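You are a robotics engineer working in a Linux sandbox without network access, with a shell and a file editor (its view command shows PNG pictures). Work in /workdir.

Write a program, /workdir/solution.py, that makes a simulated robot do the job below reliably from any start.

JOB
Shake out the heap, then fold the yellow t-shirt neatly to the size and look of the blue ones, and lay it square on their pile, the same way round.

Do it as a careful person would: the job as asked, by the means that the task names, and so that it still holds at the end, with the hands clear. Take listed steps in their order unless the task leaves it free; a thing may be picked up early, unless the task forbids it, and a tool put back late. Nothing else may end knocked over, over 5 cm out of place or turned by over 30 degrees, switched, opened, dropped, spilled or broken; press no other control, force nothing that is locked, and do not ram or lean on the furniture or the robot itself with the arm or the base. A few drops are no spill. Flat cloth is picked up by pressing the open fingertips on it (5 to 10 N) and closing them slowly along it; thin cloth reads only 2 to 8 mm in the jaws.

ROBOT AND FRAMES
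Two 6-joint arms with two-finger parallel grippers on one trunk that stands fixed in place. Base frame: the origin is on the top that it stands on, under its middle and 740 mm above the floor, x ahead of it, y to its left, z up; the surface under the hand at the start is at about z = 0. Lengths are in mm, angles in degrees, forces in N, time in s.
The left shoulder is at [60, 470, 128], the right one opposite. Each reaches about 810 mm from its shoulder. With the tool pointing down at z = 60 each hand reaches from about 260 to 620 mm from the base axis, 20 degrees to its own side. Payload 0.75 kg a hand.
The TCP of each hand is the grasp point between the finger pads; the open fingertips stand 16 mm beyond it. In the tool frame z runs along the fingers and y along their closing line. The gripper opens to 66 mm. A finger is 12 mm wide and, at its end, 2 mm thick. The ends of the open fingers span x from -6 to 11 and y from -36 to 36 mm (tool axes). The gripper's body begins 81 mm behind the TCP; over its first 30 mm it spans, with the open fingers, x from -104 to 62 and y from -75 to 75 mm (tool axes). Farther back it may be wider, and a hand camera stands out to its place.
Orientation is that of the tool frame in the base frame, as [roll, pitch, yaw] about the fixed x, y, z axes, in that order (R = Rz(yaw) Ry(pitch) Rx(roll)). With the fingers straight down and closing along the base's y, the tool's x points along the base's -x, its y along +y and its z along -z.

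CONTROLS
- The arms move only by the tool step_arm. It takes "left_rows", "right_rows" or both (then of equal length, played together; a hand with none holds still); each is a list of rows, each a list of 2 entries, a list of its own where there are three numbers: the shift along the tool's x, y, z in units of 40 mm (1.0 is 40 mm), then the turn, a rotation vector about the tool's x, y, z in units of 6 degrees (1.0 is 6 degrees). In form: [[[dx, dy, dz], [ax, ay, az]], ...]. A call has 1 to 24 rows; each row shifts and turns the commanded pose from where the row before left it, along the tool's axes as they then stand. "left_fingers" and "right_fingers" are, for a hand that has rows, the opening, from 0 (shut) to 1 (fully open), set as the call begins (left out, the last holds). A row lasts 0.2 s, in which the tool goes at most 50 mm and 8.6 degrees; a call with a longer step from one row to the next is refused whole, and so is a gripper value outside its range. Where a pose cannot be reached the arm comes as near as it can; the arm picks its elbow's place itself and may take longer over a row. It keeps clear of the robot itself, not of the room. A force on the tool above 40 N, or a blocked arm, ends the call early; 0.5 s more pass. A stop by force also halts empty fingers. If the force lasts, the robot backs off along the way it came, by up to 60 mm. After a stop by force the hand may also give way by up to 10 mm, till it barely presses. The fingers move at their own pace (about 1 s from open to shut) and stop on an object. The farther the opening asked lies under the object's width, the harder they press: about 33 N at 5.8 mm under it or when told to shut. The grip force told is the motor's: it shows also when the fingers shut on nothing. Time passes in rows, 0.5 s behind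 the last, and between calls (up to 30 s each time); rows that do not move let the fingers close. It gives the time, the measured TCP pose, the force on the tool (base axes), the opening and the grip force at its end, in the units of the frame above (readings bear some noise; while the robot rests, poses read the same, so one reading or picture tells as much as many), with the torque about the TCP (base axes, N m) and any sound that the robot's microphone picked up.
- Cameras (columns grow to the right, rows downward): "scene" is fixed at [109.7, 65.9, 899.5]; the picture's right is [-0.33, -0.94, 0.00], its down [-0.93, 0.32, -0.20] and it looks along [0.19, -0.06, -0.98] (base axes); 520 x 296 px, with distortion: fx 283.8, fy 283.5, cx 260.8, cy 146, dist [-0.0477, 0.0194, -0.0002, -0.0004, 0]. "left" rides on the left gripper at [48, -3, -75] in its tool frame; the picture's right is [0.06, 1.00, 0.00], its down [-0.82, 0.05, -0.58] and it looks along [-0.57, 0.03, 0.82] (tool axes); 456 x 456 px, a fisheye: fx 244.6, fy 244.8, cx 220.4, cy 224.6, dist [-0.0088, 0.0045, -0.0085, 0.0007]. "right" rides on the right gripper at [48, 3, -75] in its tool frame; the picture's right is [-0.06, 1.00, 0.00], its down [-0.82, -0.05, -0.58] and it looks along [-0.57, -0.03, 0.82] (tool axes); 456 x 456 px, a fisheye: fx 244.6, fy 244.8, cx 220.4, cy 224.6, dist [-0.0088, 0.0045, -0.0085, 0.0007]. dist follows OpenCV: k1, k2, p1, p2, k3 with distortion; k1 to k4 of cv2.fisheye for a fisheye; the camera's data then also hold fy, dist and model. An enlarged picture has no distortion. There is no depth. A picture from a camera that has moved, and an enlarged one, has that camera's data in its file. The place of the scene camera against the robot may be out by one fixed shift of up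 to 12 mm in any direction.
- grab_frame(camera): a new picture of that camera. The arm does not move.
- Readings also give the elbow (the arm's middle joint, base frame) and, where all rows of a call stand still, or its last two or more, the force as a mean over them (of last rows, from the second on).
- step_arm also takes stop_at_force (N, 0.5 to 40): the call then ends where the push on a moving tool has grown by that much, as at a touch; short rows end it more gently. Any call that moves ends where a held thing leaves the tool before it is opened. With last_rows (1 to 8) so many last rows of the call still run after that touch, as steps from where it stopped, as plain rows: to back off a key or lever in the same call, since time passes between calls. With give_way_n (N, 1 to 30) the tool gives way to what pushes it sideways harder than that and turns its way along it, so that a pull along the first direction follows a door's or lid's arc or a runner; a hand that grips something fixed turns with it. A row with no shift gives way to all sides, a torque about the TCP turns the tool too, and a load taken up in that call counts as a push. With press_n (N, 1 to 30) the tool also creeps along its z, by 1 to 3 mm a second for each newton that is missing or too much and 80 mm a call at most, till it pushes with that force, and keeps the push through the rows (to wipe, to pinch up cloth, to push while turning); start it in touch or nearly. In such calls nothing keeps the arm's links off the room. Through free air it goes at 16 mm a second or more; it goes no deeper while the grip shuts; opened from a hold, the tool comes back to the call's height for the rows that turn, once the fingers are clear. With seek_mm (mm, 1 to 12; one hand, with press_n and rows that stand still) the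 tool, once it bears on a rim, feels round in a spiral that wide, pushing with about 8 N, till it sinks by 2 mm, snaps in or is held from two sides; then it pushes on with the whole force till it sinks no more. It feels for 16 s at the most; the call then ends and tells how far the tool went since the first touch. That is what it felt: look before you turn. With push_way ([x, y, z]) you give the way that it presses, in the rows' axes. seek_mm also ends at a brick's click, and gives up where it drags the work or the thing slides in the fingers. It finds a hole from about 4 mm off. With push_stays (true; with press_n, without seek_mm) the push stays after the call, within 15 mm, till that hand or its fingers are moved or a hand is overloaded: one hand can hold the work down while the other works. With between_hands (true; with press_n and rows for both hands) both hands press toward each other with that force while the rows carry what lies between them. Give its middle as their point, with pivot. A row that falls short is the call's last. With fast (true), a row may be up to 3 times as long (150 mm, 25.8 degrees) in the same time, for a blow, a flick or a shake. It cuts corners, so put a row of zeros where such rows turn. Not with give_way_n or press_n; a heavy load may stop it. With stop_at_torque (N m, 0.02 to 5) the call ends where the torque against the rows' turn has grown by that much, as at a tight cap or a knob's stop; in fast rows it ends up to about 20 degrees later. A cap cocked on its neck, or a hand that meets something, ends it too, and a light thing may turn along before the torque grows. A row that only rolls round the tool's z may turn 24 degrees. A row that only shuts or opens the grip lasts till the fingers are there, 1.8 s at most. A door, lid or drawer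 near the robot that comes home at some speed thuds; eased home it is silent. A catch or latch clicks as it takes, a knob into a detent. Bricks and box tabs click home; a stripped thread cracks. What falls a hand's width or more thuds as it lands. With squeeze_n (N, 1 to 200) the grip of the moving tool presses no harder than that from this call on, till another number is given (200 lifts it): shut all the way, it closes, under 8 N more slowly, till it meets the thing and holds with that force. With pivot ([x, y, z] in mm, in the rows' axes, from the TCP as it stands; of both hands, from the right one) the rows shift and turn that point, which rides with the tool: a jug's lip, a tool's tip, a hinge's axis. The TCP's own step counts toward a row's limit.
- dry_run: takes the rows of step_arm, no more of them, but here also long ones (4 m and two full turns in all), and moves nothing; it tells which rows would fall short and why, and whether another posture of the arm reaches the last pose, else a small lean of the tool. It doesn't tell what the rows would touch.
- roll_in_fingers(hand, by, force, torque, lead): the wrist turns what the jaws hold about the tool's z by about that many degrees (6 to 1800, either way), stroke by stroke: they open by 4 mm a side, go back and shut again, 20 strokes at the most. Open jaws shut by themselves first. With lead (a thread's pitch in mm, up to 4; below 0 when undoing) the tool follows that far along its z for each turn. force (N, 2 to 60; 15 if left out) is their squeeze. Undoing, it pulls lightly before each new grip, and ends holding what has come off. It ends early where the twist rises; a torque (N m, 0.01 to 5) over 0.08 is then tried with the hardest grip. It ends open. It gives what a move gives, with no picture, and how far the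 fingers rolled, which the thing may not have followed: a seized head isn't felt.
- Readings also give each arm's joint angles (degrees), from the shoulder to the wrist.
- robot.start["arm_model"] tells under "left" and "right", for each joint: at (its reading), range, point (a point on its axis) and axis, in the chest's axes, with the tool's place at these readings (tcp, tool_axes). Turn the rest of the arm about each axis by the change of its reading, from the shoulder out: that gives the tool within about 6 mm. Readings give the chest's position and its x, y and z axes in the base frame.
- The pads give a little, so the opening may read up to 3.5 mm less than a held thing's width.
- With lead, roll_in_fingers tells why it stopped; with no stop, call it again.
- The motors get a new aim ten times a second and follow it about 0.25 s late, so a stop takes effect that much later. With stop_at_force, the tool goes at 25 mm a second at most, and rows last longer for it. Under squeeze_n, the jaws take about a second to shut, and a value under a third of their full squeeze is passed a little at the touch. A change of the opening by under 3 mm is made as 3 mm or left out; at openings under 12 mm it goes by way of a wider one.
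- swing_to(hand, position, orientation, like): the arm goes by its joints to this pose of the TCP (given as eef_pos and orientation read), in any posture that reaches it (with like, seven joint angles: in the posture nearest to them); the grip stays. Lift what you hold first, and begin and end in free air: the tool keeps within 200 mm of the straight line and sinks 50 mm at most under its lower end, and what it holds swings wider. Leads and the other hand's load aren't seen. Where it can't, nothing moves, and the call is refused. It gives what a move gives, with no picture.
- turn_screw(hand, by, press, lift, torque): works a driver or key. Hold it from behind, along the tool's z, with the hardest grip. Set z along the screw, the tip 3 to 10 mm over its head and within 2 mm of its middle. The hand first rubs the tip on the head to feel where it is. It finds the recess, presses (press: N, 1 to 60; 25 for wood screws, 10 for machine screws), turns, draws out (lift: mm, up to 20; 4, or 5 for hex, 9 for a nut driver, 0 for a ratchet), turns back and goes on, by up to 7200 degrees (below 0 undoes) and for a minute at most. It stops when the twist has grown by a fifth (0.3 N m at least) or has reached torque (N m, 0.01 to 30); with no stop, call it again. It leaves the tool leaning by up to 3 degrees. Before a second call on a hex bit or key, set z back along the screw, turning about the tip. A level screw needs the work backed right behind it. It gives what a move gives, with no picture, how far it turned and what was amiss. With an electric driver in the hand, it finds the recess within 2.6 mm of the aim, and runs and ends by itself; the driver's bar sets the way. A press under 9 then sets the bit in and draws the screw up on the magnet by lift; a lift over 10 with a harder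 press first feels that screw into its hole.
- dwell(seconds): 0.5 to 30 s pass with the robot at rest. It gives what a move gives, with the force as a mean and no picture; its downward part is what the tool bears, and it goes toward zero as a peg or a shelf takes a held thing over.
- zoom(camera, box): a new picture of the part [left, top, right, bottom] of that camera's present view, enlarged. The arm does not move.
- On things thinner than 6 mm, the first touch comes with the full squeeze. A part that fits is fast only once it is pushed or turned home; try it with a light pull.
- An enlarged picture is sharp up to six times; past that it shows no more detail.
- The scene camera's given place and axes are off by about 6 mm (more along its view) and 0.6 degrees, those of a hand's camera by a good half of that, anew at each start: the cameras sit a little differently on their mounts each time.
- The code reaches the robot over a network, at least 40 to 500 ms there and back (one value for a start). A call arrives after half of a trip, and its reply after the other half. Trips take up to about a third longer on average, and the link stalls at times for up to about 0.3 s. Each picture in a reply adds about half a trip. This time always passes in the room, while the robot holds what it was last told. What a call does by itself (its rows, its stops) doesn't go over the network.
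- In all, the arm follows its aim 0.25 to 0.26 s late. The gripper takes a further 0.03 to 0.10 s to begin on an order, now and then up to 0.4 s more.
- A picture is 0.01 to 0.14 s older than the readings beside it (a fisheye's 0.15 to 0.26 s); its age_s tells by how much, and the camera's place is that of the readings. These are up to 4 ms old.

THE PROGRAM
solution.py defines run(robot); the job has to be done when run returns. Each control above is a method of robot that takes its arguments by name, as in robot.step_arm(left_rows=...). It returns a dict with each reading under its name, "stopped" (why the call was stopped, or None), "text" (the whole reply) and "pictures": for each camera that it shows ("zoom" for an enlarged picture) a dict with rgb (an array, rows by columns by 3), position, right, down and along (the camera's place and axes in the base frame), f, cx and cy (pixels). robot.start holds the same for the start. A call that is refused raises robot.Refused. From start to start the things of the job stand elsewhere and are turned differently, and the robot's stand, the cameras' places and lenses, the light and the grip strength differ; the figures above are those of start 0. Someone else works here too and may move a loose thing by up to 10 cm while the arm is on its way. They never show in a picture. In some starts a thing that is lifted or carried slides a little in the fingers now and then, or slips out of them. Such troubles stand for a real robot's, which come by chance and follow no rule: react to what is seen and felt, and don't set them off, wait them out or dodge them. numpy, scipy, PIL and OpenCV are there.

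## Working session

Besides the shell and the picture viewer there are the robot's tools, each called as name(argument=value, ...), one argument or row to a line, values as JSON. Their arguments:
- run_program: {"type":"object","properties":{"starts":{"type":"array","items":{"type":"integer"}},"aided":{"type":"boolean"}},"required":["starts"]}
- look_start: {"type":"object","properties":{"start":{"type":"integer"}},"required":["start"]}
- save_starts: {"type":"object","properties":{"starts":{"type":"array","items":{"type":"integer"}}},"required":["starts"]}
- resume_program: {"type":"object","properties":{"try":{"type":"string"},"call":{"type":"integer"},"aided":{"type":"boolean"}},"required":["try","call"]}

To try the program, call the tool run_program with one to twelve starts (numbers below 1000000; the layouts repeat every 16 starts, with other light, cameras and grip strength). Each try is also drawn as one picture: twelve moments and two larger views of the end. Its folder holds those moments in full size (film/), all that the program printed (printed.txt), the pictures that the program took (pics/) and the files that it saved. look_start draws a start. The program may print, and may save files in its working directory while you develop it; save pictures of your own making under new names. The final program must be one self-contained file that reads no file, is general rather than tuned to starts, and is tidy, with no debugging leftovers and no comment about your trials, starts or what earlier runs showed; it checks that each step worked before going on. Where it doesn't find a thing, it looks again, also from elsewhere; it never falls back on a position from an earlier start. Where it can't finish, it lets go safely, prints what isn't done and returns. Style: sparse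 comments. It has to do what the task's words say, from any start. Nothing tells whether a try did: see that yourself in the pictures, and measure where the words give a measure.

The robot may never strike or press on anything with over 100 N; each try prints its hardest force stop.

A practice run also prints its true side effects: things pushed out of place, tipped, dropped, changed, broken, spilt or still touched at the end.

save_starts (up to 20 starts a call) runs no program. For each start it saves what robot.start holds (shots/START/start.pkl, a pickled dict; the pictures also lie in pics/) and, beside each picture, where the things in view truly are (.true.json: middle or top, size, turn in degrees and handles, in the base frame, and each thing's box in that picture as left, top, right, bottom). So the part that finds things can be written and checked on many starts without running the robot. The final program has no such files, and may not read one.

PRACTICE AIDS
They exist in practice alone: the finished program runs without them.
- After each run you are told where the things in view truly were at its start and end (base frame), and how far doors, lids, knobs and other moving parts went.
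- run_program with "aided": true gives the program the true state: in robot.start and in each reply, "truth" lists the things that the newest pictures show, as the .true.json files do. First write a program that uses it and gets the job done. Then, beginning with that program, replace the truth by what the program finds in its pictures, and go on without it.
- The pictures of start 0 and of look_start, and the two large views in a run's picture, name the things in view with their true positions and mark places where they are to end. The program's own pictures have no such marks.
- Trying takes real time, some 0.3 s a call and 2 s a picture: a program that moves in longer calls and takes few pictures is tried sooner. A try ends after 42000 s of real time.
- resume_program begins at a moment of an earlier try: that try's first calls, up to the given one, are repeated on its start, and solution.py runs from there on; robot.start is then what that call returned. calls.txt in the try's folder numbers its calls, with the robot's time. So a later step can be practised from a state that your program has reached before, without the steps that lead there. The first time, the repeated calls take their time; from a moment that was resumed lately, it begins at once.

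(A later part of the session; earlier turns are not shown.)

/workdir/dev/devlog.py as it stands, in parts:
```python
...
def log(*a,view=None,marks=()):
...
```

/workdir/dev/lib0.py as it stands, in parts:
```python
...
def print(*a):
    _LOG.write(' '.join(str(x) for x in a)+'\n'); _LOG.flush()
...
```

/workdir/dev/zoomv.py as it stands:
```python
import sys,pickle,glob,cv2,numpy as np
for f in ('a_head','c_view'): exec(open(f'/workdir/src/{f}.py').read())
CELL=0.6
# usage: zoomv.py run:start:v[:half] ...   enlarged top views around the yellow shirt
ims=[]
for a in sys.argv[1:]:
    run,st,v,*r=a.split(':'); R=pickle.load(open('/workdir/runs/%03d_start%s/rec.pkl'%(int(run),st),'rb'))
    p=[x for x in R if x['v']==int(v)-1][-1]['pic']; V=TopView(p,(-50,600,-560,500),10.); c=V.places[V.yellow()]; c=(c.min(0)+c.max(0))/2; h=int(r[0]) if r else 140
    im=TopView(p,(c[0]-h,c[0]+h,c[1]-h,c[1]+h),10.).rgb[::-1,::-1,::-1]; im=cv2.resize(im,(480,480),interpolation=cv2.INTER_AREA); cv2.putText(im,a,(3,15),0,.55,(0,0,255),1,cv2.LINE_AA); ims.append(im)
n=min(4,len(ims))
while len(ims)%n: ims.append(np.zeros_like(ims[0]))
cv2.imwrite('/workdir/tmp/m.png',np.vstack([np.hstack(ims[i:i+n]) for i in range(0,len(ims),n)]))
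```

View /workdir/tmp/m.png

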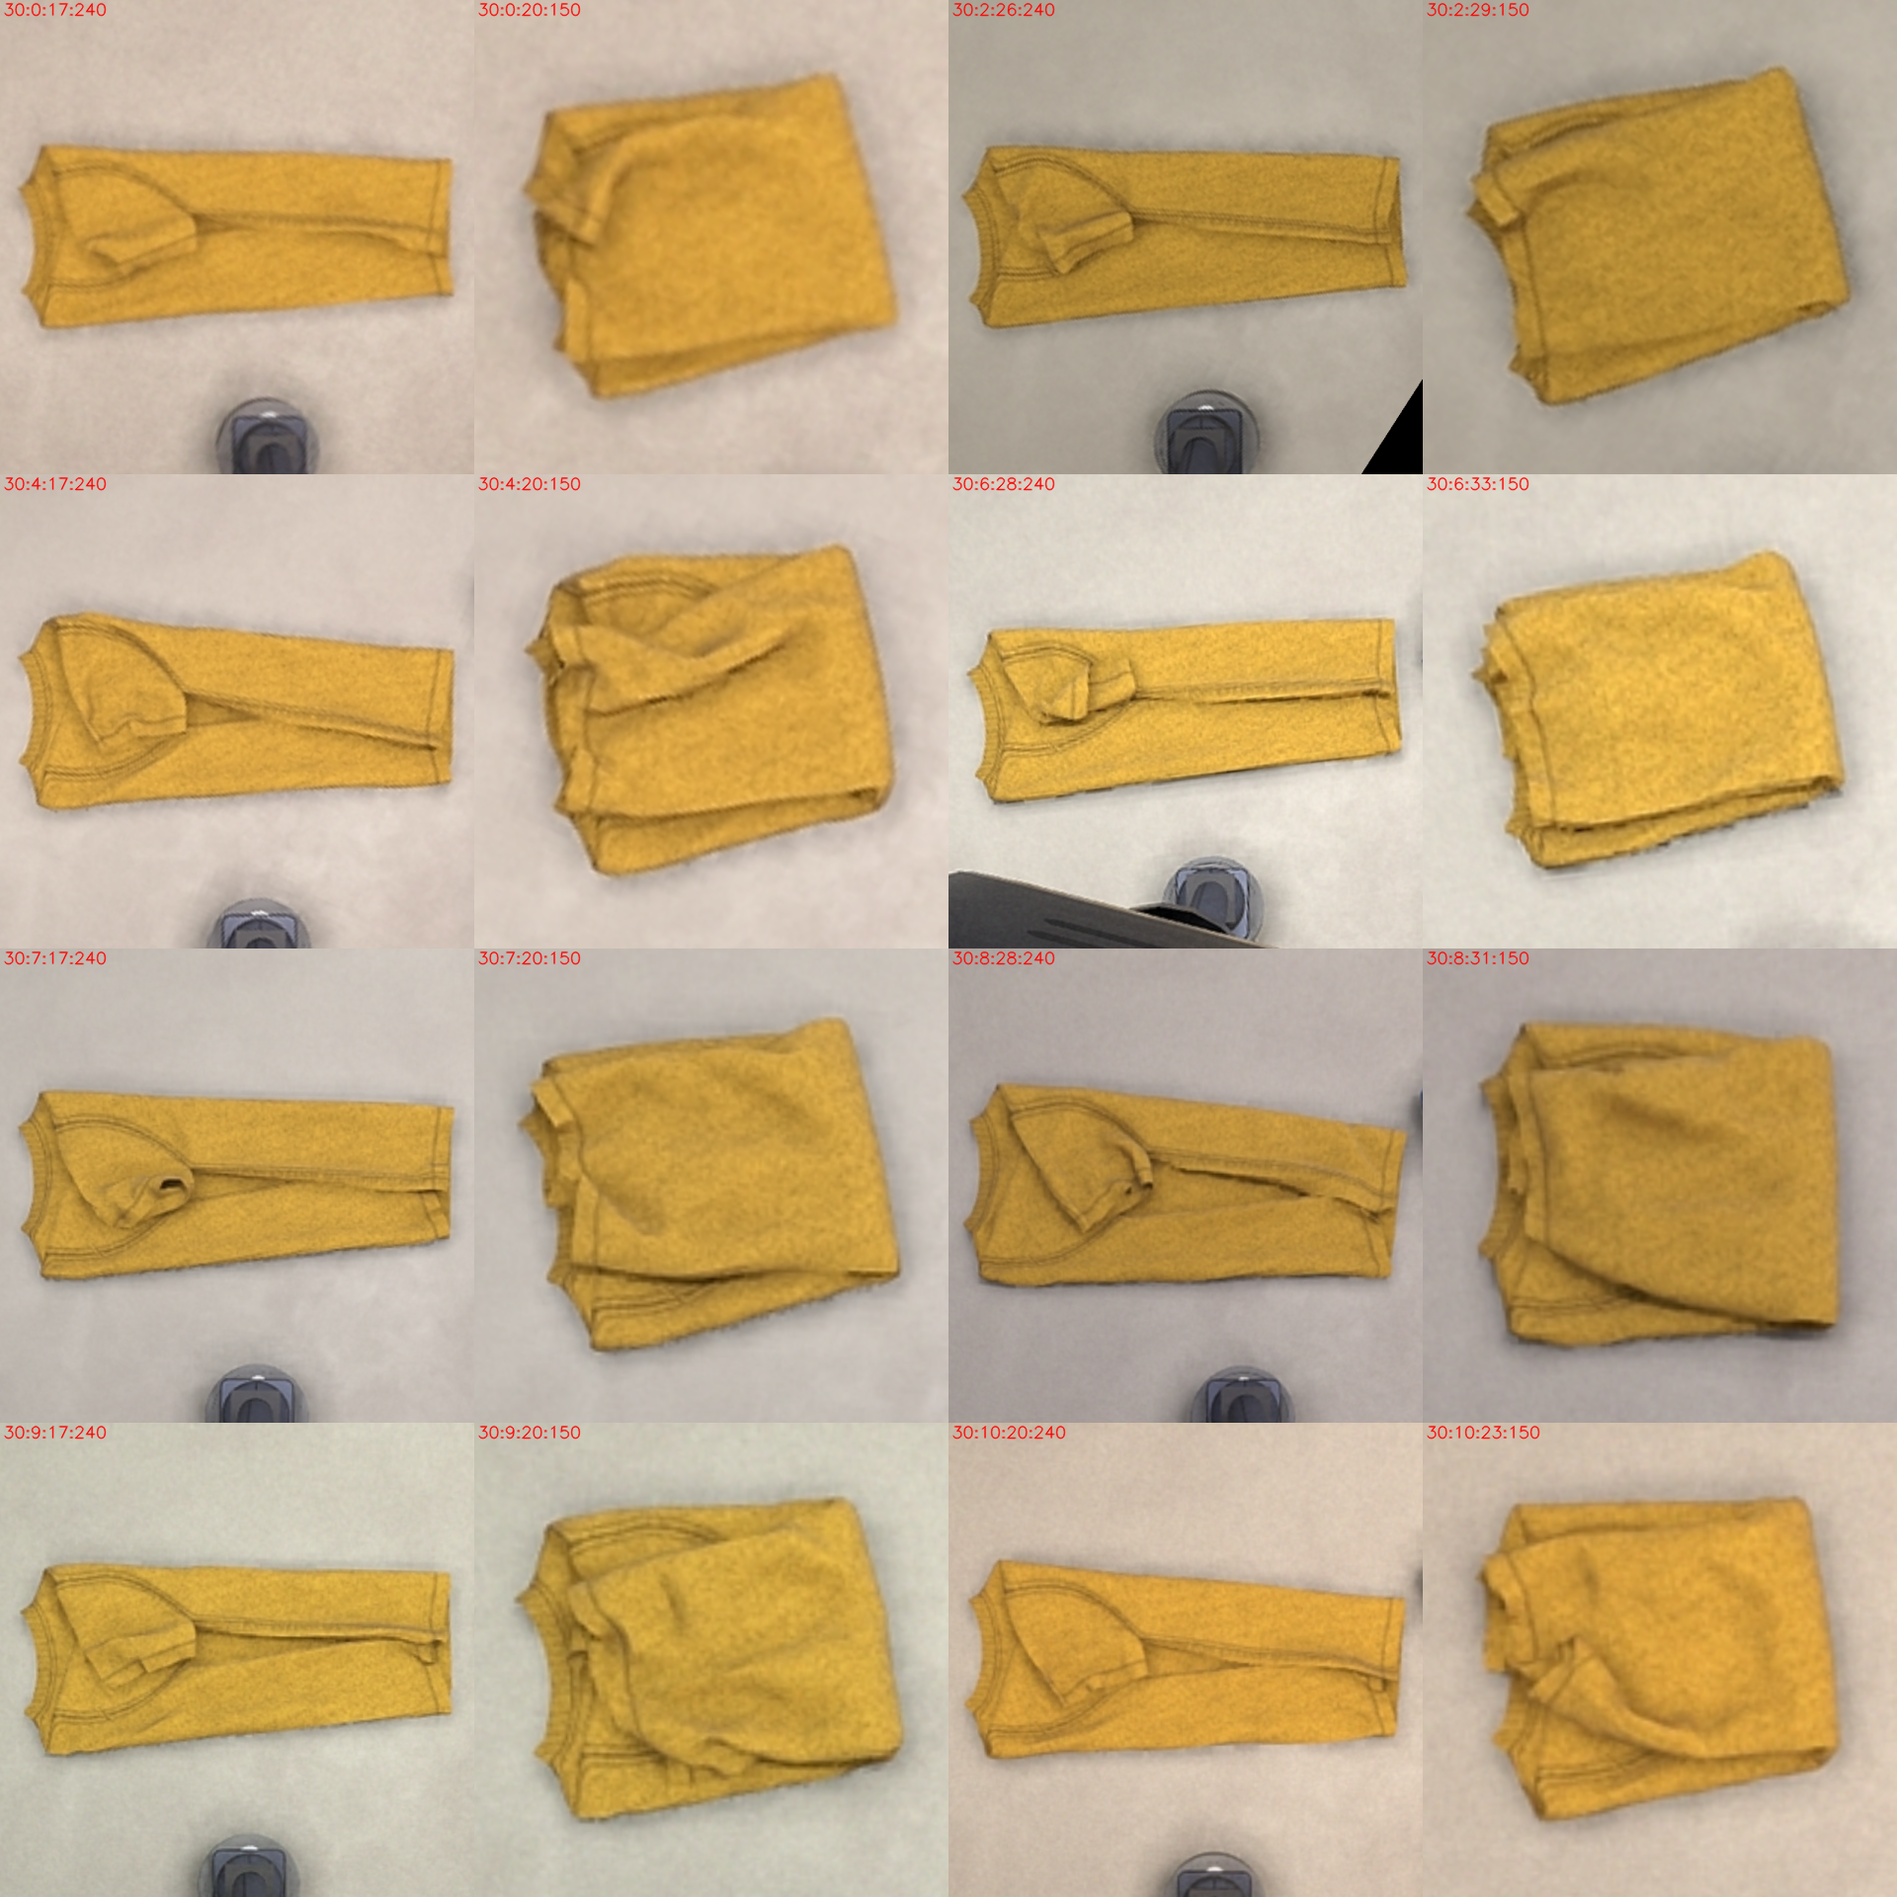

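```bash
cd /workdir && python3 - <<'E'
import re,ast
for s in range(12):
    L=open(f'runs/030_start{s}/log.txt').read().split('\n'); o=[]; tag=''
    for l in L:
        m=re.match(r'<v(\d+)> (\w+)',l)
        if m: tag=m.group(2)
        if 'truth' in l:
            t=ast.literal_eval(l.split('truth ')[1]); o.append(f"{tag}:{t['top_z']}")
    print(s,' '.join(o))
E
grep -v truth runs/030_start1/log.txt | tail -22 | cut -c1-170; echo; grep -v truth runs/030_start5/log.txt | grep -A32 'v24' | cut -c1-170
```

```text
0 lie:111 rope:49 lie:27 lie:24 lie:23 strip:31 half:47 half:47 sight:284 laid:83
1 lie:117 rope:58 lie:40 lie:23 lie:20
2 lie:111 rope:51 lie:46 lie:26 lie:25 lie:21 lie:20 strip:34 half:44 half:44 sight:284 laid:83
3 lie:111 rope:50 lie:44 rope:56 lie:40 rope:49 lie:30 lie:22 lie:26 lie:25 lie:27 rope:51
4 lie:117 rope:51 lie:41 lie:24 lie:18 strip:34 half:50 half:50 sight:284 laid:79
5 lie:117 rope:55 lie:39 lie:26 lie:19 lie:19 strip:54 half:44 half:41 half:42 half:41 half:41
6 lie:117 rope:58 lie:36 lie:29 lie:19 lie:19 lie:20 lie:20 strip:36 strip:36 half:47 half:47 sight:287 laid:85
7 lie:111 rope:48 lie:38 lie:26 lie:22 strip:49 half:43 half:43 sight:283 laid:85
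8 lie:117 rope:56 lie:38 lie:27 lie:18 lie:23 lie:21 lie:21 strip:34 half:47 half:47 sight:292 laid:93
9 lie:117 rope:50 lie:48 lie:22 lie:18 strip:31 half:47 half:47 sight:303 laid:85
10 lie:117 rope:57 lie:43 lie:20 lie:22 lie:22 strip:29 half:44 half:44 sight:278 laid:91
11 lie:117 rope:54 lie:42 lie:23 lie:20 lie:20 strip:29 half:43 half:43 sight:293 laid:87
<v12> sight left [347. 217.] [0. 6.] 0.969 [-4.  14.   3.1]
<v13> sight right [ 318. -164.] [-6.  6.] 0.955 [-16.   12.    3.8]
  [45 t=86.8 +6] 2r  L[342 222  28] F[ 0 -2  2] w39.5 g0.0 R[ 304 -156   22] F[ 2  4 -1] w39.2 g0.1 
  [46 t=88.2 +26] 4r P L[342 222  19] F[0 0 8] w39.6 g0.8 R[ 306 -154   20] F[-1  0 12] w39.3 g0.7 
  [47 t=89.3 +19] 3r P L[342 222  19] F[ 0  0 10] w39.6 g0.1 R[ 306 -154   20] F[-1  0  9] w39.3 g0.2 
  [48 t=95.7 +156] 5r P L[342 222  19] F[0 0 8] w3.8 g10.3 R[ 306 -154   20] F[-1  0  7] w3.6 g33.2 
  [49 t=99.3 +77] 13r  L[482 216 441] F[ 7 -4  6] w3.6 g9.1 R[ 476 -166  409] F[-1  0 -5] w3.5 g33.5 
  [50 t=103.6 +89] 19r  L[147 218  26] F[ 2 -5  0] w3.6 g9.2 R[ 168 -167   25] F[2 6 0] w3.5 g33.1 
  [51 t=104.8 +19] 2r  L[146 218  25] F[ 1 -6 -1] w23.6 g0.1 R[ 168 -169   24] F[ 3  6 -1] w23.5 g0.1 
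  [52 t=106.0 +22] 3r  L[118 223  68] F[ 0  1 -4] w23.6 g0.0 R[ 139 -173   66] F[ 1 -1 -3] w23.5 g0.0 
  [53 t=108.4 +2] 9r  L[263 508 184] F[-3 -1 -2] w23.6 g0.2 R[ 256 -493  223] F[-4  1 -4] w23.5 g0.1 
<v14> lie [229.  31. 272.   3.  84.] 0.978 True False
  [55 t=112.0 +2] 12r  L[466 155  48] F[ 0 -1  3] w29.6 g0.0 R[ 380 -144   50] F[2 0 3] w29.5 g0.0 
<v15> sight left [452. 157.] [ 0. -2.] 0.991 [-4.   8.   2.9]
<v16> sight right [ 389. -165.] [-2.  0.] 0.99 [-10.    6.    3.7]
  [58 t=113.2 +12] 2r  L[449 169  18] F[ 7 -5  3] w29.5 g0.0 R[ 378 -155   25] F[1 1 2] w29.5 g0.1 
  [59 t=114.5 +32] 4r P L[450 168  18] F[ 4 -2  9] w29.5 g0.1 R[ 380 -154   19] F[-1 -1 12] w29.8 g1.1 
  [60 t=116.1 +36] 5r P L[444 161  18] F[0 1 5] w1.1 g33.3 R[ 371 -158   20] F[6 5 6] w2.5 g33.2 
  [61 t=119.3 +67] 13r  L[212 168  37] F[0 0 3] w0.9 g32.8 R[ 228 -152   38] F[1 1 3] w2.5 g33.3 
SETBACK the left hand holds no cloth
  [62 t=120.7 +32] 2r  L[211 169  36] F[ 0 -1  1] w39.9 g0.1 R[ 228 -152   37] F[1 0 3] w39.5 g0.0 
  [63 t=124.2 +23] 14r  L[261 504 185] F[-3 -1 -2] w39.9 g0.0 R[ 257 -493  224] F[-3  1 -4] w39.5 g0.0 

<v24> pile [ 335. -347.] -5 0.98 0.68 [([330.0, -344.0, 31.0], -5.0), ([320.0, -343.0, 10.0], -7.0)]
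push 90 162 22
  [88 t=189.2 +3] 16r  R[ 336 -472  115] F[1 0 2] w65.7 g0.0 
  [90 t=191.1 +1] 4r  R[ 342 -448   25] F[ 0 -5  9] w65.0 g0.1 
  [91 t=193.5 +4] 8r  R[ 358 -267   18] F[-6 -3  1] w65.3 g0.1 
  [92 t=195.1 +1] 4r  R[ 368 -296  144] F[ 0  0 -3] w65.7 g0.0 
  [93 t=198.6 +2] 14r  R[ 270 -487  223] F[4 1 1] w65.7 g0.1 
<v25> pile [ 436. -154.] -38 0.979 1.0 [([429.0, -156.0, 31.0], -37.0), ([424.0, -155.0, 10.0], -41.0)]
push 180 192 42
  [95 t=202.3 +2] 11r  R[ 570 -218  112] F[2 0 2] w65.7 g0.1 
  [97 t=204.6 +2] 5r  R[ 547 -200   16] F[-13  -5   1] w65.7 g0.1 
  [98 t=207.6 +29] 11r  R[366 -50  19] F[-3 -3  1] w65.7 g0.0 
  [99 t=209.2 +4] 4r  R[395 -49 141] F[7 8 1] w65.7 g0.1 
  [100 t=212.1 +2] 11r  R[ 269 -485  225] F[3 0 2] w65.7 g0.1 
<v26> pile [ 252. -106.] 1 0.974 1.0 [([247.0, -106.0, 31.0], 1.0), ([240.0, -107.0, 10.0], -3.0)]
push 270 48 0
  [102 t=216.3 +3] 14r  R[246  36 113] F[ -4 -12  -3] w65.7 g0.1 
  [104 t=218.6 +18] 5r  R[240  17  24] F[-2 -6  4] w65.7 g0.0 
  [105 t=219.9 +35] 3r  R[243 -37  22] F[ 3 11  8] w65.3 g0.1 
  [106 t=221.5 +25] 4r  R[249 -10 140] F[ 0  0 -2] w65.7 g0.0 
  [107 t=224.5 +2] 11r  R[ 265 -488  220] F[-1  1 -3] w65.7 g0.1 
<v27> pile [ 258. -163.] 5 0.976 1.0 [([252.0, -163.0, 31.0], 7.0), ([243.0, -169.0, 10.0], 3.0)]
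<v28> half 222 [195, 175] 1.2 -89
  [110 t=229.2 +11] 15r  L[187 -73  59] F[-1 10  5] w45.5 g0.0 R[342 -45  58] F[2 2 2] w45.5 g0.1 
<v29> sight left [184. -65.] [ 8. -4.] 0.993 [-4.  -6.   2.3]
<v30> sight right [319. -55.] [0. 6.] 0.991 [-2.   8.   1.5]
  [113 t=231.2 +11] 2r  L[179 -75  55] F[ 0  5 24] w43.9 g0.0 R[335 -53  51] F[ 8  4 22] w44.6 g0.1 
  [114 t=232.8 +9] 4r P L[178 -76  56] F[ 3 10 13] w45.2 g0.1 R[334 -55  51] F[-1 -1  9] w44.2 g0.1 
  [115 t=234.6 +28] 5r P L[172 -56  53] F[  5 -12   9] w0.0 g15.1 R[327 -38  46] F[-10 -10   5] w0.0 g16.5 
  [116 t=237.2 +19] 2r  L[173 -55  57] F[-1  4  5] w38.9 g0.0 R[329 -34  50] F[-1 -1  9] w38.9 g0.1 
  [117 t=240.9 +4] 14r  L[246 496 182] F[-3 -2 -2] w39.9 g0.1 R[ 268 -497  221] F[4 0 2] w39.9 g0.0 
<v31> half 223 [195, 176] 1.0 -91
<v32> pile [ 241. -144.] 2 0.977 1.0 [([236.0, -145.0, 31.0], 4.0), ([229.0, -148.0, 10.0], 0.0)]
```

```bash
cd /workdir && python3 dev/vs.py 30 5 'pile|half|grip|sight' 250 14:30
```

```text
(756, 1921, 3)
```

View /workdir/tmp/m.png

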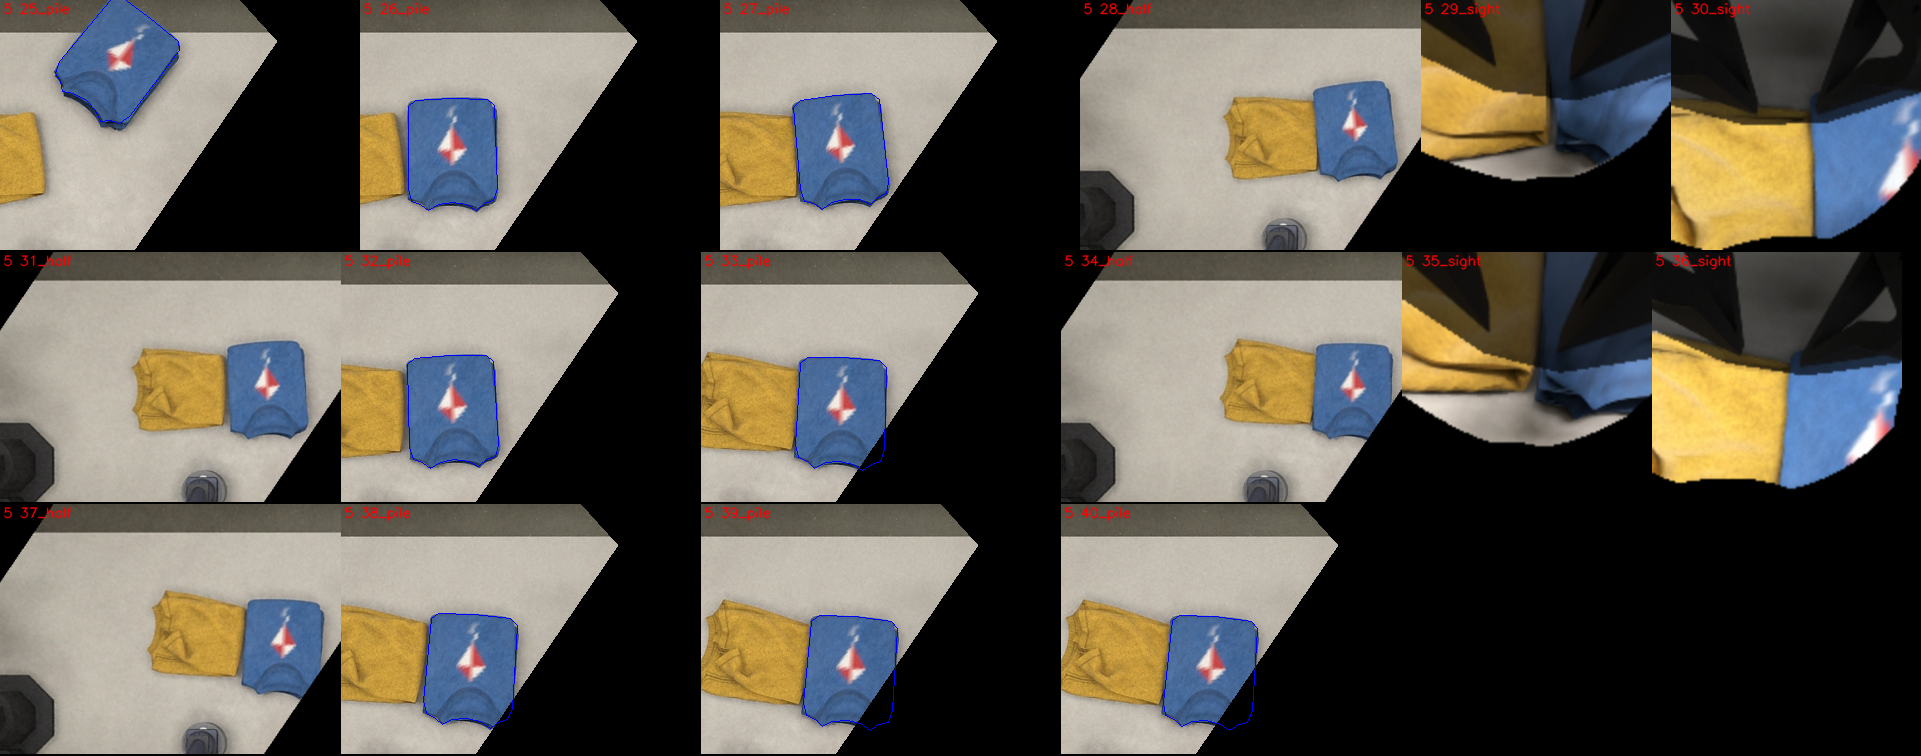

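```bash
cd /workdir && ls runs/030_start5/film runs/030_start5/pics | head -40 | tr '\n' ' '; sed -n 86,96p runs/030_start5/calls.txt | cut -c1-250; for s in 0 2 4 6 7 8 9 10 11; do echo $s; grep -A4 '^push' runs/030_start$s/log.txt | grep -v '^--' | cut -c1-100 | awk '{printf "%s | ", $0} END {print ""}' | sed 's/  */ /g; s/\[[0-9]* t=[0-9.]* +[0-9]*\]//g; s/g0\.[0-9]//g; s/push/\npush/g'; done
```

```text
runs/030_start5/film: 00_0s.png 01_15s.png 02_32s.png 03_66s.png 04_94s.png 05_117s.png 06_138s.png 07_164s.png 08_202s.png 09_258s.png 10_305s.png 11_342s.png  runs/030_start5/pics: 000_left.json 000_left.png 000_right.json 000_right.png 000_scene.json 000_scene.png 001_scene.json 001_scene.png 003_zoom.json 003_zoom.png 004_zoom.json 004_zoom.png 007_left.json 007_left.png 017_zoom.json 017_zoom.png 020_right.json 020_right.png 034_zoom.json 034_zoom.png 037_left.json 037_left.png 038_right.json 038_right.png 051_zoom.json 86 184.4 s zoom
87 184.8 s zoom
88 189.2 s step_arm
89 189.4 s zoom
90 191.1 s step_arm
91 193.5 s step_arm
92 195.1 s step_arm
93 198.6 s step_arm
94 198.9 s zoom
95 202.3 s step_arm
96 202.6 s zoom
0

push 90 162 9 |  15r R[ 328 -485 115] F[ 1 -1 2] w65.8  |  4r R[ 326 -459 20] F[ 2 -1 2] w65.8  |  8r R[ 309 -288 19] F[-5 -3 0] w65.8  |  4r R[ 318 -318 146] F[ 0 1 -4] w65.8  | 
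push 270 174 -14 |  11r R[259 -42 112] F[-3 -9 0] w65.5  |  4r R[260 -58 16] F[ 1 13 4] w65.5  |  8r R[ 324 -243 16] F[4 6 1] w65.5  |  4r R[ 323 -215 143] F[ 0 0 -3] w65.5  | 
2

push 90 174 -14 |  13r R[ 341 -487 118] F[2 0 2] w66.0  |  4r R[ 334 -467 24] F[ 6 -7 9] w66.0  |  8r R[ 260 -289 21] F[ 4 1 -2] w66.0  |  4r R[ 259 -321 149] F[-1 0 -4] w66.0  | 
push 270 192 21 |  12r R[229 -27 113] F[ -5 -13 -3] w66.0  |  4r R[227 -50 15] F[ 3 11 0] w66.0  |  9r R[ 238 -259 19] F[ 2 5 -2] w66.0  |  4r R[ 226 -235 148] F[ 0 -1 -4] w66.0  | 
4

push 90 180 -25 |  12r R[ 353 -481 117] F[ 2 -1 3] w65.8  |  4r R[ 340 -458 20] F[ 4 -1 -2] w65.8  |  9r R[ 249 -279 22] F[ 4 1 -2] w65.8  |  4r R[ 245 -312 151] F[ 0 0 -4] w65.8  | 
push 270 180 30 |  11r R[255 -38 110] F[ -4 -13 -2] w65.9  |  4r R[251 -57 20] F[ 4 13 3] w65.8  |  9r R[ 246 -269 18] F[ 2 6 -1] w65.9  |  4r R[ 232 -247 148] F[ 2 0 -3] w65.9  | 
6

push 90 174 38 |  18r R[ 267 -474 117] F[1 0 2] w65.8  |  4r R[ 280 -452 24] F[ 0 -1 2] w65.8  |  10r R[ 361 -258 20] F[-5 -3 1] w65.8  |  4r R[ 370 -284 146] F[-1 1 -4] w65.8  | 
push 270 186 -41 |  12r R[312 -14 118] F[2 1 3] w66.0  |  5r R[310 -28 20] F[ 3 15 6] w65.8  |  10r R[ 378 -255 19] F[5 6 2] w66.0  |  4r R[ 393 -232 141] F[ 0 -1 -4] w66.0  | 
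push 180 36 -2 |  8r R[ 470 -412 113] F[-6 -1 -1] w66.0  |  4r R[ 455 -407 20] F[14 -2 6] w65.8  |  2r R[ 406 -390 20] F[6 0 6] w66.0  |  4r R[ 432 -400 144] F[ 0 1 -4] w66.0  | 
7

push 90 252 -7 |  14r R[ 322 -550 112] F[0 1 2] w66.0  |  4r R[ 319 -534 23] F[ 3 -9 15] w65.6  |  11r R[ 281 -270 26] F[ -2 -10 16] w66.0  |  4r R[ 272 -299 145] F[ 0 0 -3] w66.0  | 
push 270 270 7 |  12r R[281 -13 96] F[-4 -8 -2] w65.6  |  5r R[274 -27 10] F[ 3 18 9] w66.0  |  12r R[ 286 -312 12] F[1 8 5] w65.6  |  4r R[ 283 -286 136] F[-1 0 -4] w65.6  | 
8

push 90 126 -28 |  12r R[ 301 -440 118] F[ 0 -1 2] w65.6  |  4r R[ 287 -416 22] F[ 5 -2 -2] w65.6  |  7r R[ 201 -285 24] F[ 5 2 -1] w65.6  |  4r R[ 195 -320 152] F[ 0 1 -3] w65.6  | 
push 270 120 26 |  11r R[178 -52 112] F[ -2 -11 -1] w65.6  |  4r R[178 -73 21] F[1 7 7] w65.6  |  7r R[ 175 -223 18] F[ 0 6 -2] w65.6  |  4r R[ 158 -201 146] F[ 0 0 -4] w65.6  | 
9

push 90 156 17 |  16r R[ 316 -504 117] F[0 0 1] w65.5  |  4r R[ 315 -477 20] F[ 2 -1 1] w65.5  |  8r R[ 326 -306 22] F[-3 -2 2] w65.5  |  4r R[ 336 -338 149] F[ 1 1 -3] w65.5  | 
push 270 156 -30 |  11r R[256 -71 113] F[-3 -8 -2] w66.1  |  4r R[258 -85 18] F[ 0 10 4] w66.1  |  8r R[ 346 -259 18] F[4 4 4] w66.1  |  4r R[ 350 -231 144] F[ 0 0 -4] w66.1  | 
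10

push 90 174 -33 |  12r R[ 328 -456 114] F[1 0 2] w66.0  |  4r R[ 314 -434 17] F[ 5 -2 -2] w66.0  |  9r R[ 211 -257 22] F[ 1 -4 6] w66.0  |  4r R[ 201 -290 146] F[-1 -1 -2] w66.0  | 
push 270 186 20 |  12r R[207 -20 112] F[ -3 -12 -2] w66.0  |  4r R[204 -39 18] F[ 1 14 6] w66.0  |  9r R[ 228 -246 18] F[0 5 1] w66.0  |  4r R[ 214 -222 145] F[ 1 0 -2] w66.0  | 
11

push 90 234 32 |  17r R[ 296 -566 114] F[1 0 2] w65.9  |  4r R[ 301 -540 18] F[ 2 -2 1] w65.9  |  11r R[ 346 -287 17] F[-4 -3 1] w65.9  |  4r R[ 357 -315 145] F[ 0 0 -4] w65.9  | 
push 270 246 -41 |  11r R[298 -41 113] F[ -4 -12 -1] w65.7  |  4r R[296 -57 16] F[ 2 12 2] w65.8  |  12r R[ 371 -328 17] F[6 6 1] w65.7  |  4r R[ 385 -307 144] F[-1 0 -3] w65.7  | 
```

View /workdir/runs/030_start5/film.png

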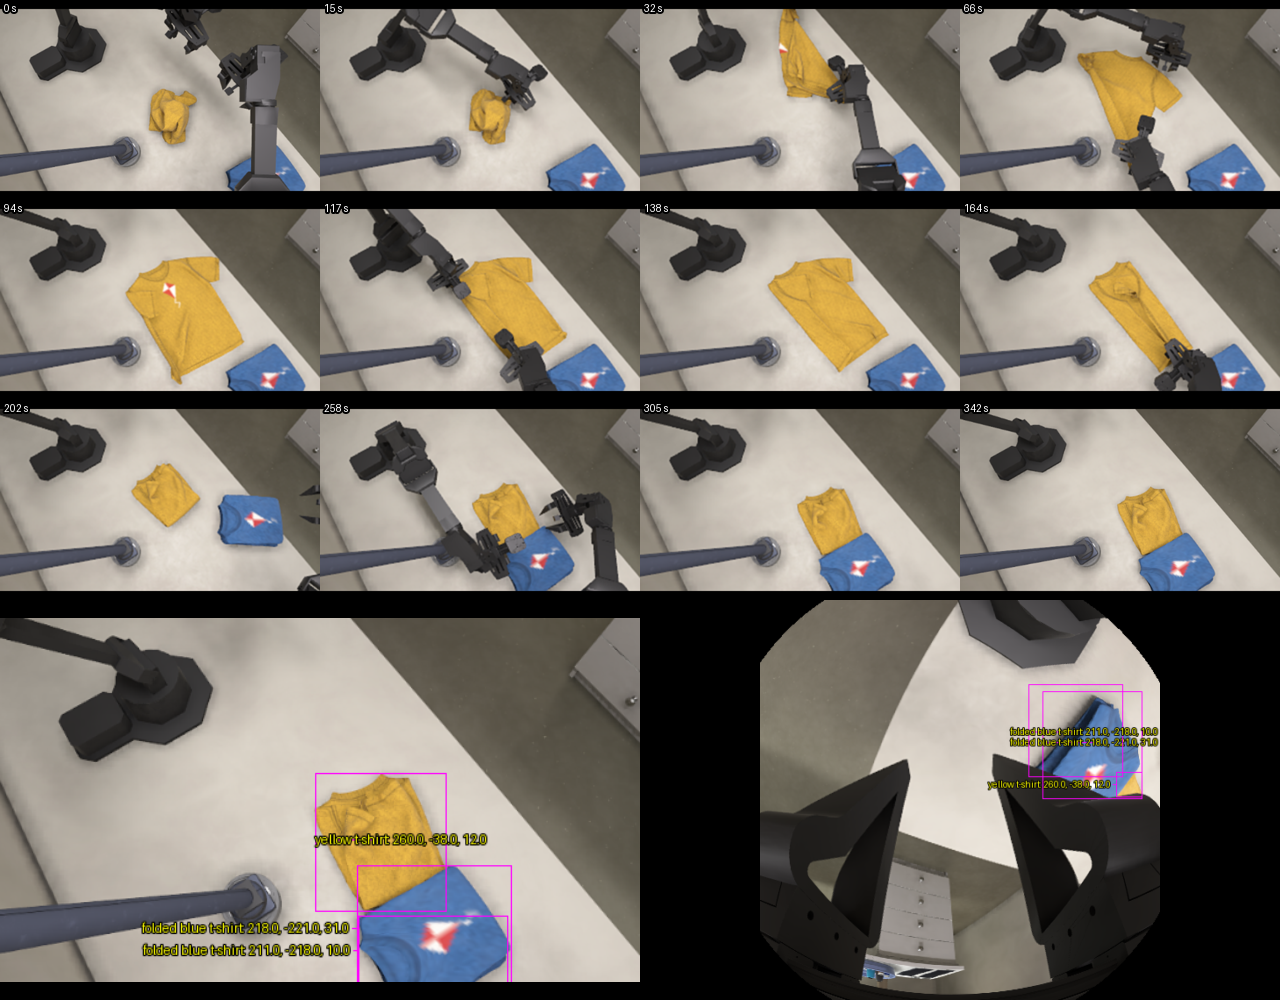

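```bash
cd /workdir && for s in 0 1 2 4 5 6 7 8 9 10 11; do echo "== $s"; grep -v truth runs/030_start$s/log.txt | awk '/> lie/{buf=""} {buf=buf"\n"$0} /> strip/{print buf; exit} ' | grep -E 'sight|5r P' | cut -c1-130; grep -B7 -E 'w0\.[0-9] ' runs/030_start$s/log.txt | grep -E 'sight| P ' | head -5 | cut -c1-130 | sed 's/^/   miss: /'; done; grep -v truth runs/030_start3/log.txt | grep -E '> (lie|lay|rope)|5r P' | cut -c1-150
```

```text
== 0
<v15> sight left [448. 161.] [0. 0.] 0.968 [-10.    0.    0.5]
<v16> sight right [ 384. -163.] [2. 4.] 0.99 [-12.   -4.    1.9]
  [59 t=123.6 +36] 5r P L[431 154  16] F[-4  4  3] w1.7 g33.0 R[ 359 -169   18] F[6 5 6] w2.5 g33.4 
== 1
   miss: <v15> sight left [452. 157.] [ 0. -2.] 0.991 [-4.   8.   2.9]
   miss: <v16> sight right [ 389. -165.] [-2.  0.] 0.99 [-10.    6.    3.7]
   miss:   [59 t=114.5 +32] 4r P L[450 168  18] F[ 4 -2  9] w29.5 g0.1 R[ 380 -154   19] F[-1 -1 12] w29.8 g1.1 
   miss:   [60 t=116.1 +36] 5r P L[444 161  18] F[0 1 5] w1.1 g33.3 R[ 371 -158   20] F[6 5 6] w2.5 g33.2 
== 2
<v24> sight left [439. 171.] [-4. -4.] 0.97 [-22. -14.   3.]
<v25> sight right [ 384. -156.] [-4.  0.] 0.994 [-30.   -2.    3.4]
  [90 t=167.3 +28] 5r P L[416 153  18] F[0 3 6] w2.2 g19.8 R[ 348 -158   19] F[5 4 6] w2.1 g20.0 
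== 4
<v15> sight left [463. 152.] [2. 8.] 0.992 [6.  0.  2.6]
<v16> sight right [ 390. -175.] [ 4. -2.] 0.992 [ 0.  -4.   3.5]
  [56 t=130.2 +41] 5r P L[463 135  18] F[ 5 -2  6] w2.9 g23.9 R[ 376 -177   19] F[6 3 6] w2.1 g24.3 
== 5
<v18> sight left [463. 145.] [2. 0.] 0.992 [-2.  -6.   2.4]
<v19> sight right [ 406. -173.] [-2.  0.] 0.993 [-4.   8.   2.2]
  [68 t=148.9 +33] 5r P L[452 132  18] F[-1  4  5] w2.3 g21.3 R[ 392 -164   18] F[6 5 6] w2.3 g21.3 
   miss: <v15> sight left [465. 146.] [-2.  2.] 0.991 [-4.  -4.   2.6]
   miss: <v16> sight right [ 396. -175.] [2. 0.] 0.995 [-2.   8.   3.2]
   miss:   [57 t=130.8 +20] 4r P L[465 140  18] F[ 6 -2  8] w29.7 g0.1 R[ 390 -162   17] F[ 0  1 10] w30.4 g0.9 
   miss:   [58 t=132.5 +31] 5r P L[458 132  18] F[1 1 5] w0.0 g16.5 R[ 382 -165   18] F[6 3 6] w2.0 g20.8 
   miss: <v29> sight left [184. -65.] [ 8. -4.] 0.993 [-4.  -6.   2.3]
== 6
<v26> sight left [433. 164.] [ 0. -2.] 0.98 [-20.    4.    0.9]
<v27> sight right [ 385. -156.] [-2.  0.] 0.996 [-20. -10.   3.]
  [97 t=201.9 +18] 5r P L[408 163  16] F[2 2 6] w1.9 g32.7 R[ 356 -164   19] F[6 3 7] w2.1 g33.0 
   miss: <v23> sight left [436. 165.] [-4. -4.] 0.975 [-24.   0.   2.]
   miss: <v24> sight right [ 384. -158.] [ 6. -2.] 0.987 [-14.  -12.    3.1]
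   miss:   [86 t=185.4 +22] 4r P L[416 170  16] F[ 5 -2 10] w29.4 g0.2 R[ 363 -165   19] F[ 0  0 12] w30.1 g0.8 
   miss:   [87 t=187.1 +32] 5r P L[409 161  17] F[0 3 6] w0.0 g23.5 R[ 354 -168   19] F[6 3 6] w1.9 g33.5 
   miss: <v29> sight right [ 247. -175.] [0. 6.] 0.994 [-18.  -10.    2.9]
== 7
<v15> sight left [463. 148.] [-2.  2.] 0.985 [ 4. 10.  3.]
<v16> sight right [ 389. -174.] [-4.  0.] 0.993 [ 2. 14.  2.]
  [60 t=119.2 +32] 5r P L[464 147  19] F[2 0 6] w2.0 g27.8 R[ 386 -160   17] F[6 5 5] w2.0 g28.3 
== 8
<v26> sight left [478. 166.] [2. 2.] 0.907 [-10.  -28.    3.5]
<v27> sight right [ 386. -145.] [0. 0.] 0.981 [-24.   -8.    4.8]
  [97 t=185.9 +26] 5r P L[461 129  19] F[ 8 -3  6] w2.6 g31.3 R[ 352 -153   20] F[5 6 5] w2.2 g31.3 
   miss: <v23> sight left [484. 172.] [10. 10.] 0.939 [  0.  -18.    3.2]
   miss: <v24> sight right [ 383. -144.] [ 2. -2.] 0.977 [-22.  -10.    5.2]
   miss:   [87 t=172.3 +18] 4r P L[479 148  20] F[ 8 -4  8] w29.8 g0.1 R[ 359 -147   20] F[-1  1 12] w29.9 g0.4 
   miss:   [88 t=173.9 +23] 5r P L[470 139  19] F[ 5 -3  5] w0.0 g24.3 R[ 351 -150   20] F[6 5 6] w2.4 g30.9 
== 9
<v15> sight left [449. 154.] [2. 2.] 0.989 [6.  0.  3.3]
<v16> sight right [ 393. -168.] [ 2. -4.] 0.986 [  6.  -24.    2.3]
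  [59 t=120.3 +38] 5r P L[447 142  18] F[-4  5  2] w2.0 g25.9 R[ 386 -187   18] F[5 4 5] w1.8 g25.9 
== 10
<v18> sight left [472. 143.] [0. 0.] 0.983 [-8.  -8.   3.9]
<v19> sight right [ 391. -174.] [0. 0.] 0.99 [-4.   8.   1.8]
  [67 t=135.8 +43] 5r P L[462 129  20] F[ 6 -3  7] w3.1 g32.3 R[ 377 -164   18] F[6 4 5] w2.0 g32.9 
   miss: <v15> sight left [475. 146.] [8. 4.] 0.987 [ 0.  -4.   3.6]
   miss: <v16> sight right [ 389. -172.] [2. 0.] 0.996 [-2.   8.   2.7]
   miss:   [56 t=119.1 +33] 4r P L[469 139  20] F[ 6 -4  9] w29.8 g0.0 R[ 382 -161   17] F[ 1  1 12] w30.3 g1.5 
   miss:   [57 t=120.8 +29] 5r P L[461 129  20] F[3 0 4] w0.0 g26.0 R[ 374 -164   18] F[5 4 6] w2.0 g32.6 
== 11
<v18> sight left [466. 150.] [2. 0.] 0.983 [ -6.  -10.    1.1]
<v19> sight right [ 396. -170.] [ 0. -2.] 0.994 [-10.   -8.    1.9]
  [66 t=145.2 +34] 5r P L[452 131  17] F[2 0 6] w2.2 g21.9 R[ 374 -177   18] F[5 3 6] w2.2 g22.1 
   miss: <v15> sight left [468. 158.] [4. 2.] 0.973 [-2.  -8.   1.9]
   miss: <v16> sight right [ 393. -169.] [2. 0.] 0.994 [-8.  -8.   1.9]
   miss:   [55 t=126.7 +36] 4r P L[464 148  16] F[ 6 -4  8] w29.4 g0.1 R[ 382 -171   18] F[ 0 -1 12] w29.8 g0.5 
   miss:   [56 t=128.6 +39] 5r P L[458 140  17] F[4 0 5] w0.0 g15.3 R[ 373 -175   18] F[5 3 6] w2.4 g22.1 
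<v02> lie [ 85. -62. 273.  84.   7.] 0.41 False False
  [10 t=13.7 +75] 5r P L[269  99  21] F[1 0 9] w4.8 g21.4 
<v04> rope [266. 152.] 353
<v05> lie [265. 355.  73. 180.  -2.] 0.764 False False
  [24 t=40.0 +97] 5r P L[434 476  19] F[0 0 7] w6.1 g12.2 
<v07> rope [304. 112.] 375
  [36 t=69.9 +180] 5r P R[324 107  15] F[2 1 8] w3.6 g6.8 
<v09> lie [142. 123.  13. 260.  54.] 0.92 False False
  [48 t=97.2 +45] 5r P L[ 120 -131   20] F[ 2 -8  8] w4.0 g20.9 
<v11> rope [273.  20.] 468
  [57 t=117.7 +49] 5r P R[294   8  16] F[2 3 9] w2.3 g21.0 
<v13> lie [188. 117. 210.  46.  71.] 0.94 False False
<v14> lay {'left': array([393.13021611,  71.89990677]), 'right': array([  92.4099051 , -115.58193869])} 354
  [71 t=149.2 +117] 5r P L[411  67  20] F[ 1 -1  8] w2.9 g6.3 R[ 116 -126   16] F[0 1 8] w3.0 g21.2 
<v17> lie [252.  69. 267.  -3. 137.] 0.963 True True
<v18> lay {'left': array([358.8418843 , 236.05160053]), 'right': array([ 309.05186851, -137.61396429])} 377
  [84 t=179.1 +109] 5r P L[376 234  19] F[ 0 -1  8] w4.0 g6.8 R[ 333 -153   17] F[0 1 8] w3.6 g6.0 
<v21> lie [242.  76. 274.   0.  82.] 0.93 False False
<v22> lay {'left': array([361.75015725, 238.19052608]), 'right': array([383.89730286, -90.32756384])} 329
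  [96 t=206.2 +61] 5r P L[379 236  18] F[-2  0  9] w4.4 g5.5 R[ 407 -106   16] F[2 1 8] w3.0 g3.1 
<v25> lie [235.  72. 264. 359. 116.] 0.941 True True
<v26> lay {'left': array([351.91044456, 240.17459846]), 'right': array([ 282.00997803, -137.35940633])} 384
  [109 t=236.0 +48] 5r P L[374 237  19] F[-1  0  8] w3.2 g20.7 R[ 304 -153   16] F[1 0 8] w2.5 g8.7 
<v29> lie [231.  68. 266.   6.  71.] 0.896 False False
  [120 t=262.3 +49] 5r P L[437 171  19] F[ 3 -2  8] w4.2 g6.7 
<v31> rope [249.  76.] 425
  [129 t=283.6 +20] 5r P R[266  71  15] F[-4 -6  7] w2.7 g20.9 
```

```bash
cd /workdir && python3 dev/zoomv.py 30:3:17:280 30:3:21:280 30:3:25:280 30:3:29:280 30:8:10:280 30:8:14:280 30:8:22:280 30:8:25:280 30:2:11:280 30:6:10:280 30:9:14:280 30:11:17:280
```

```text
(no output)
```

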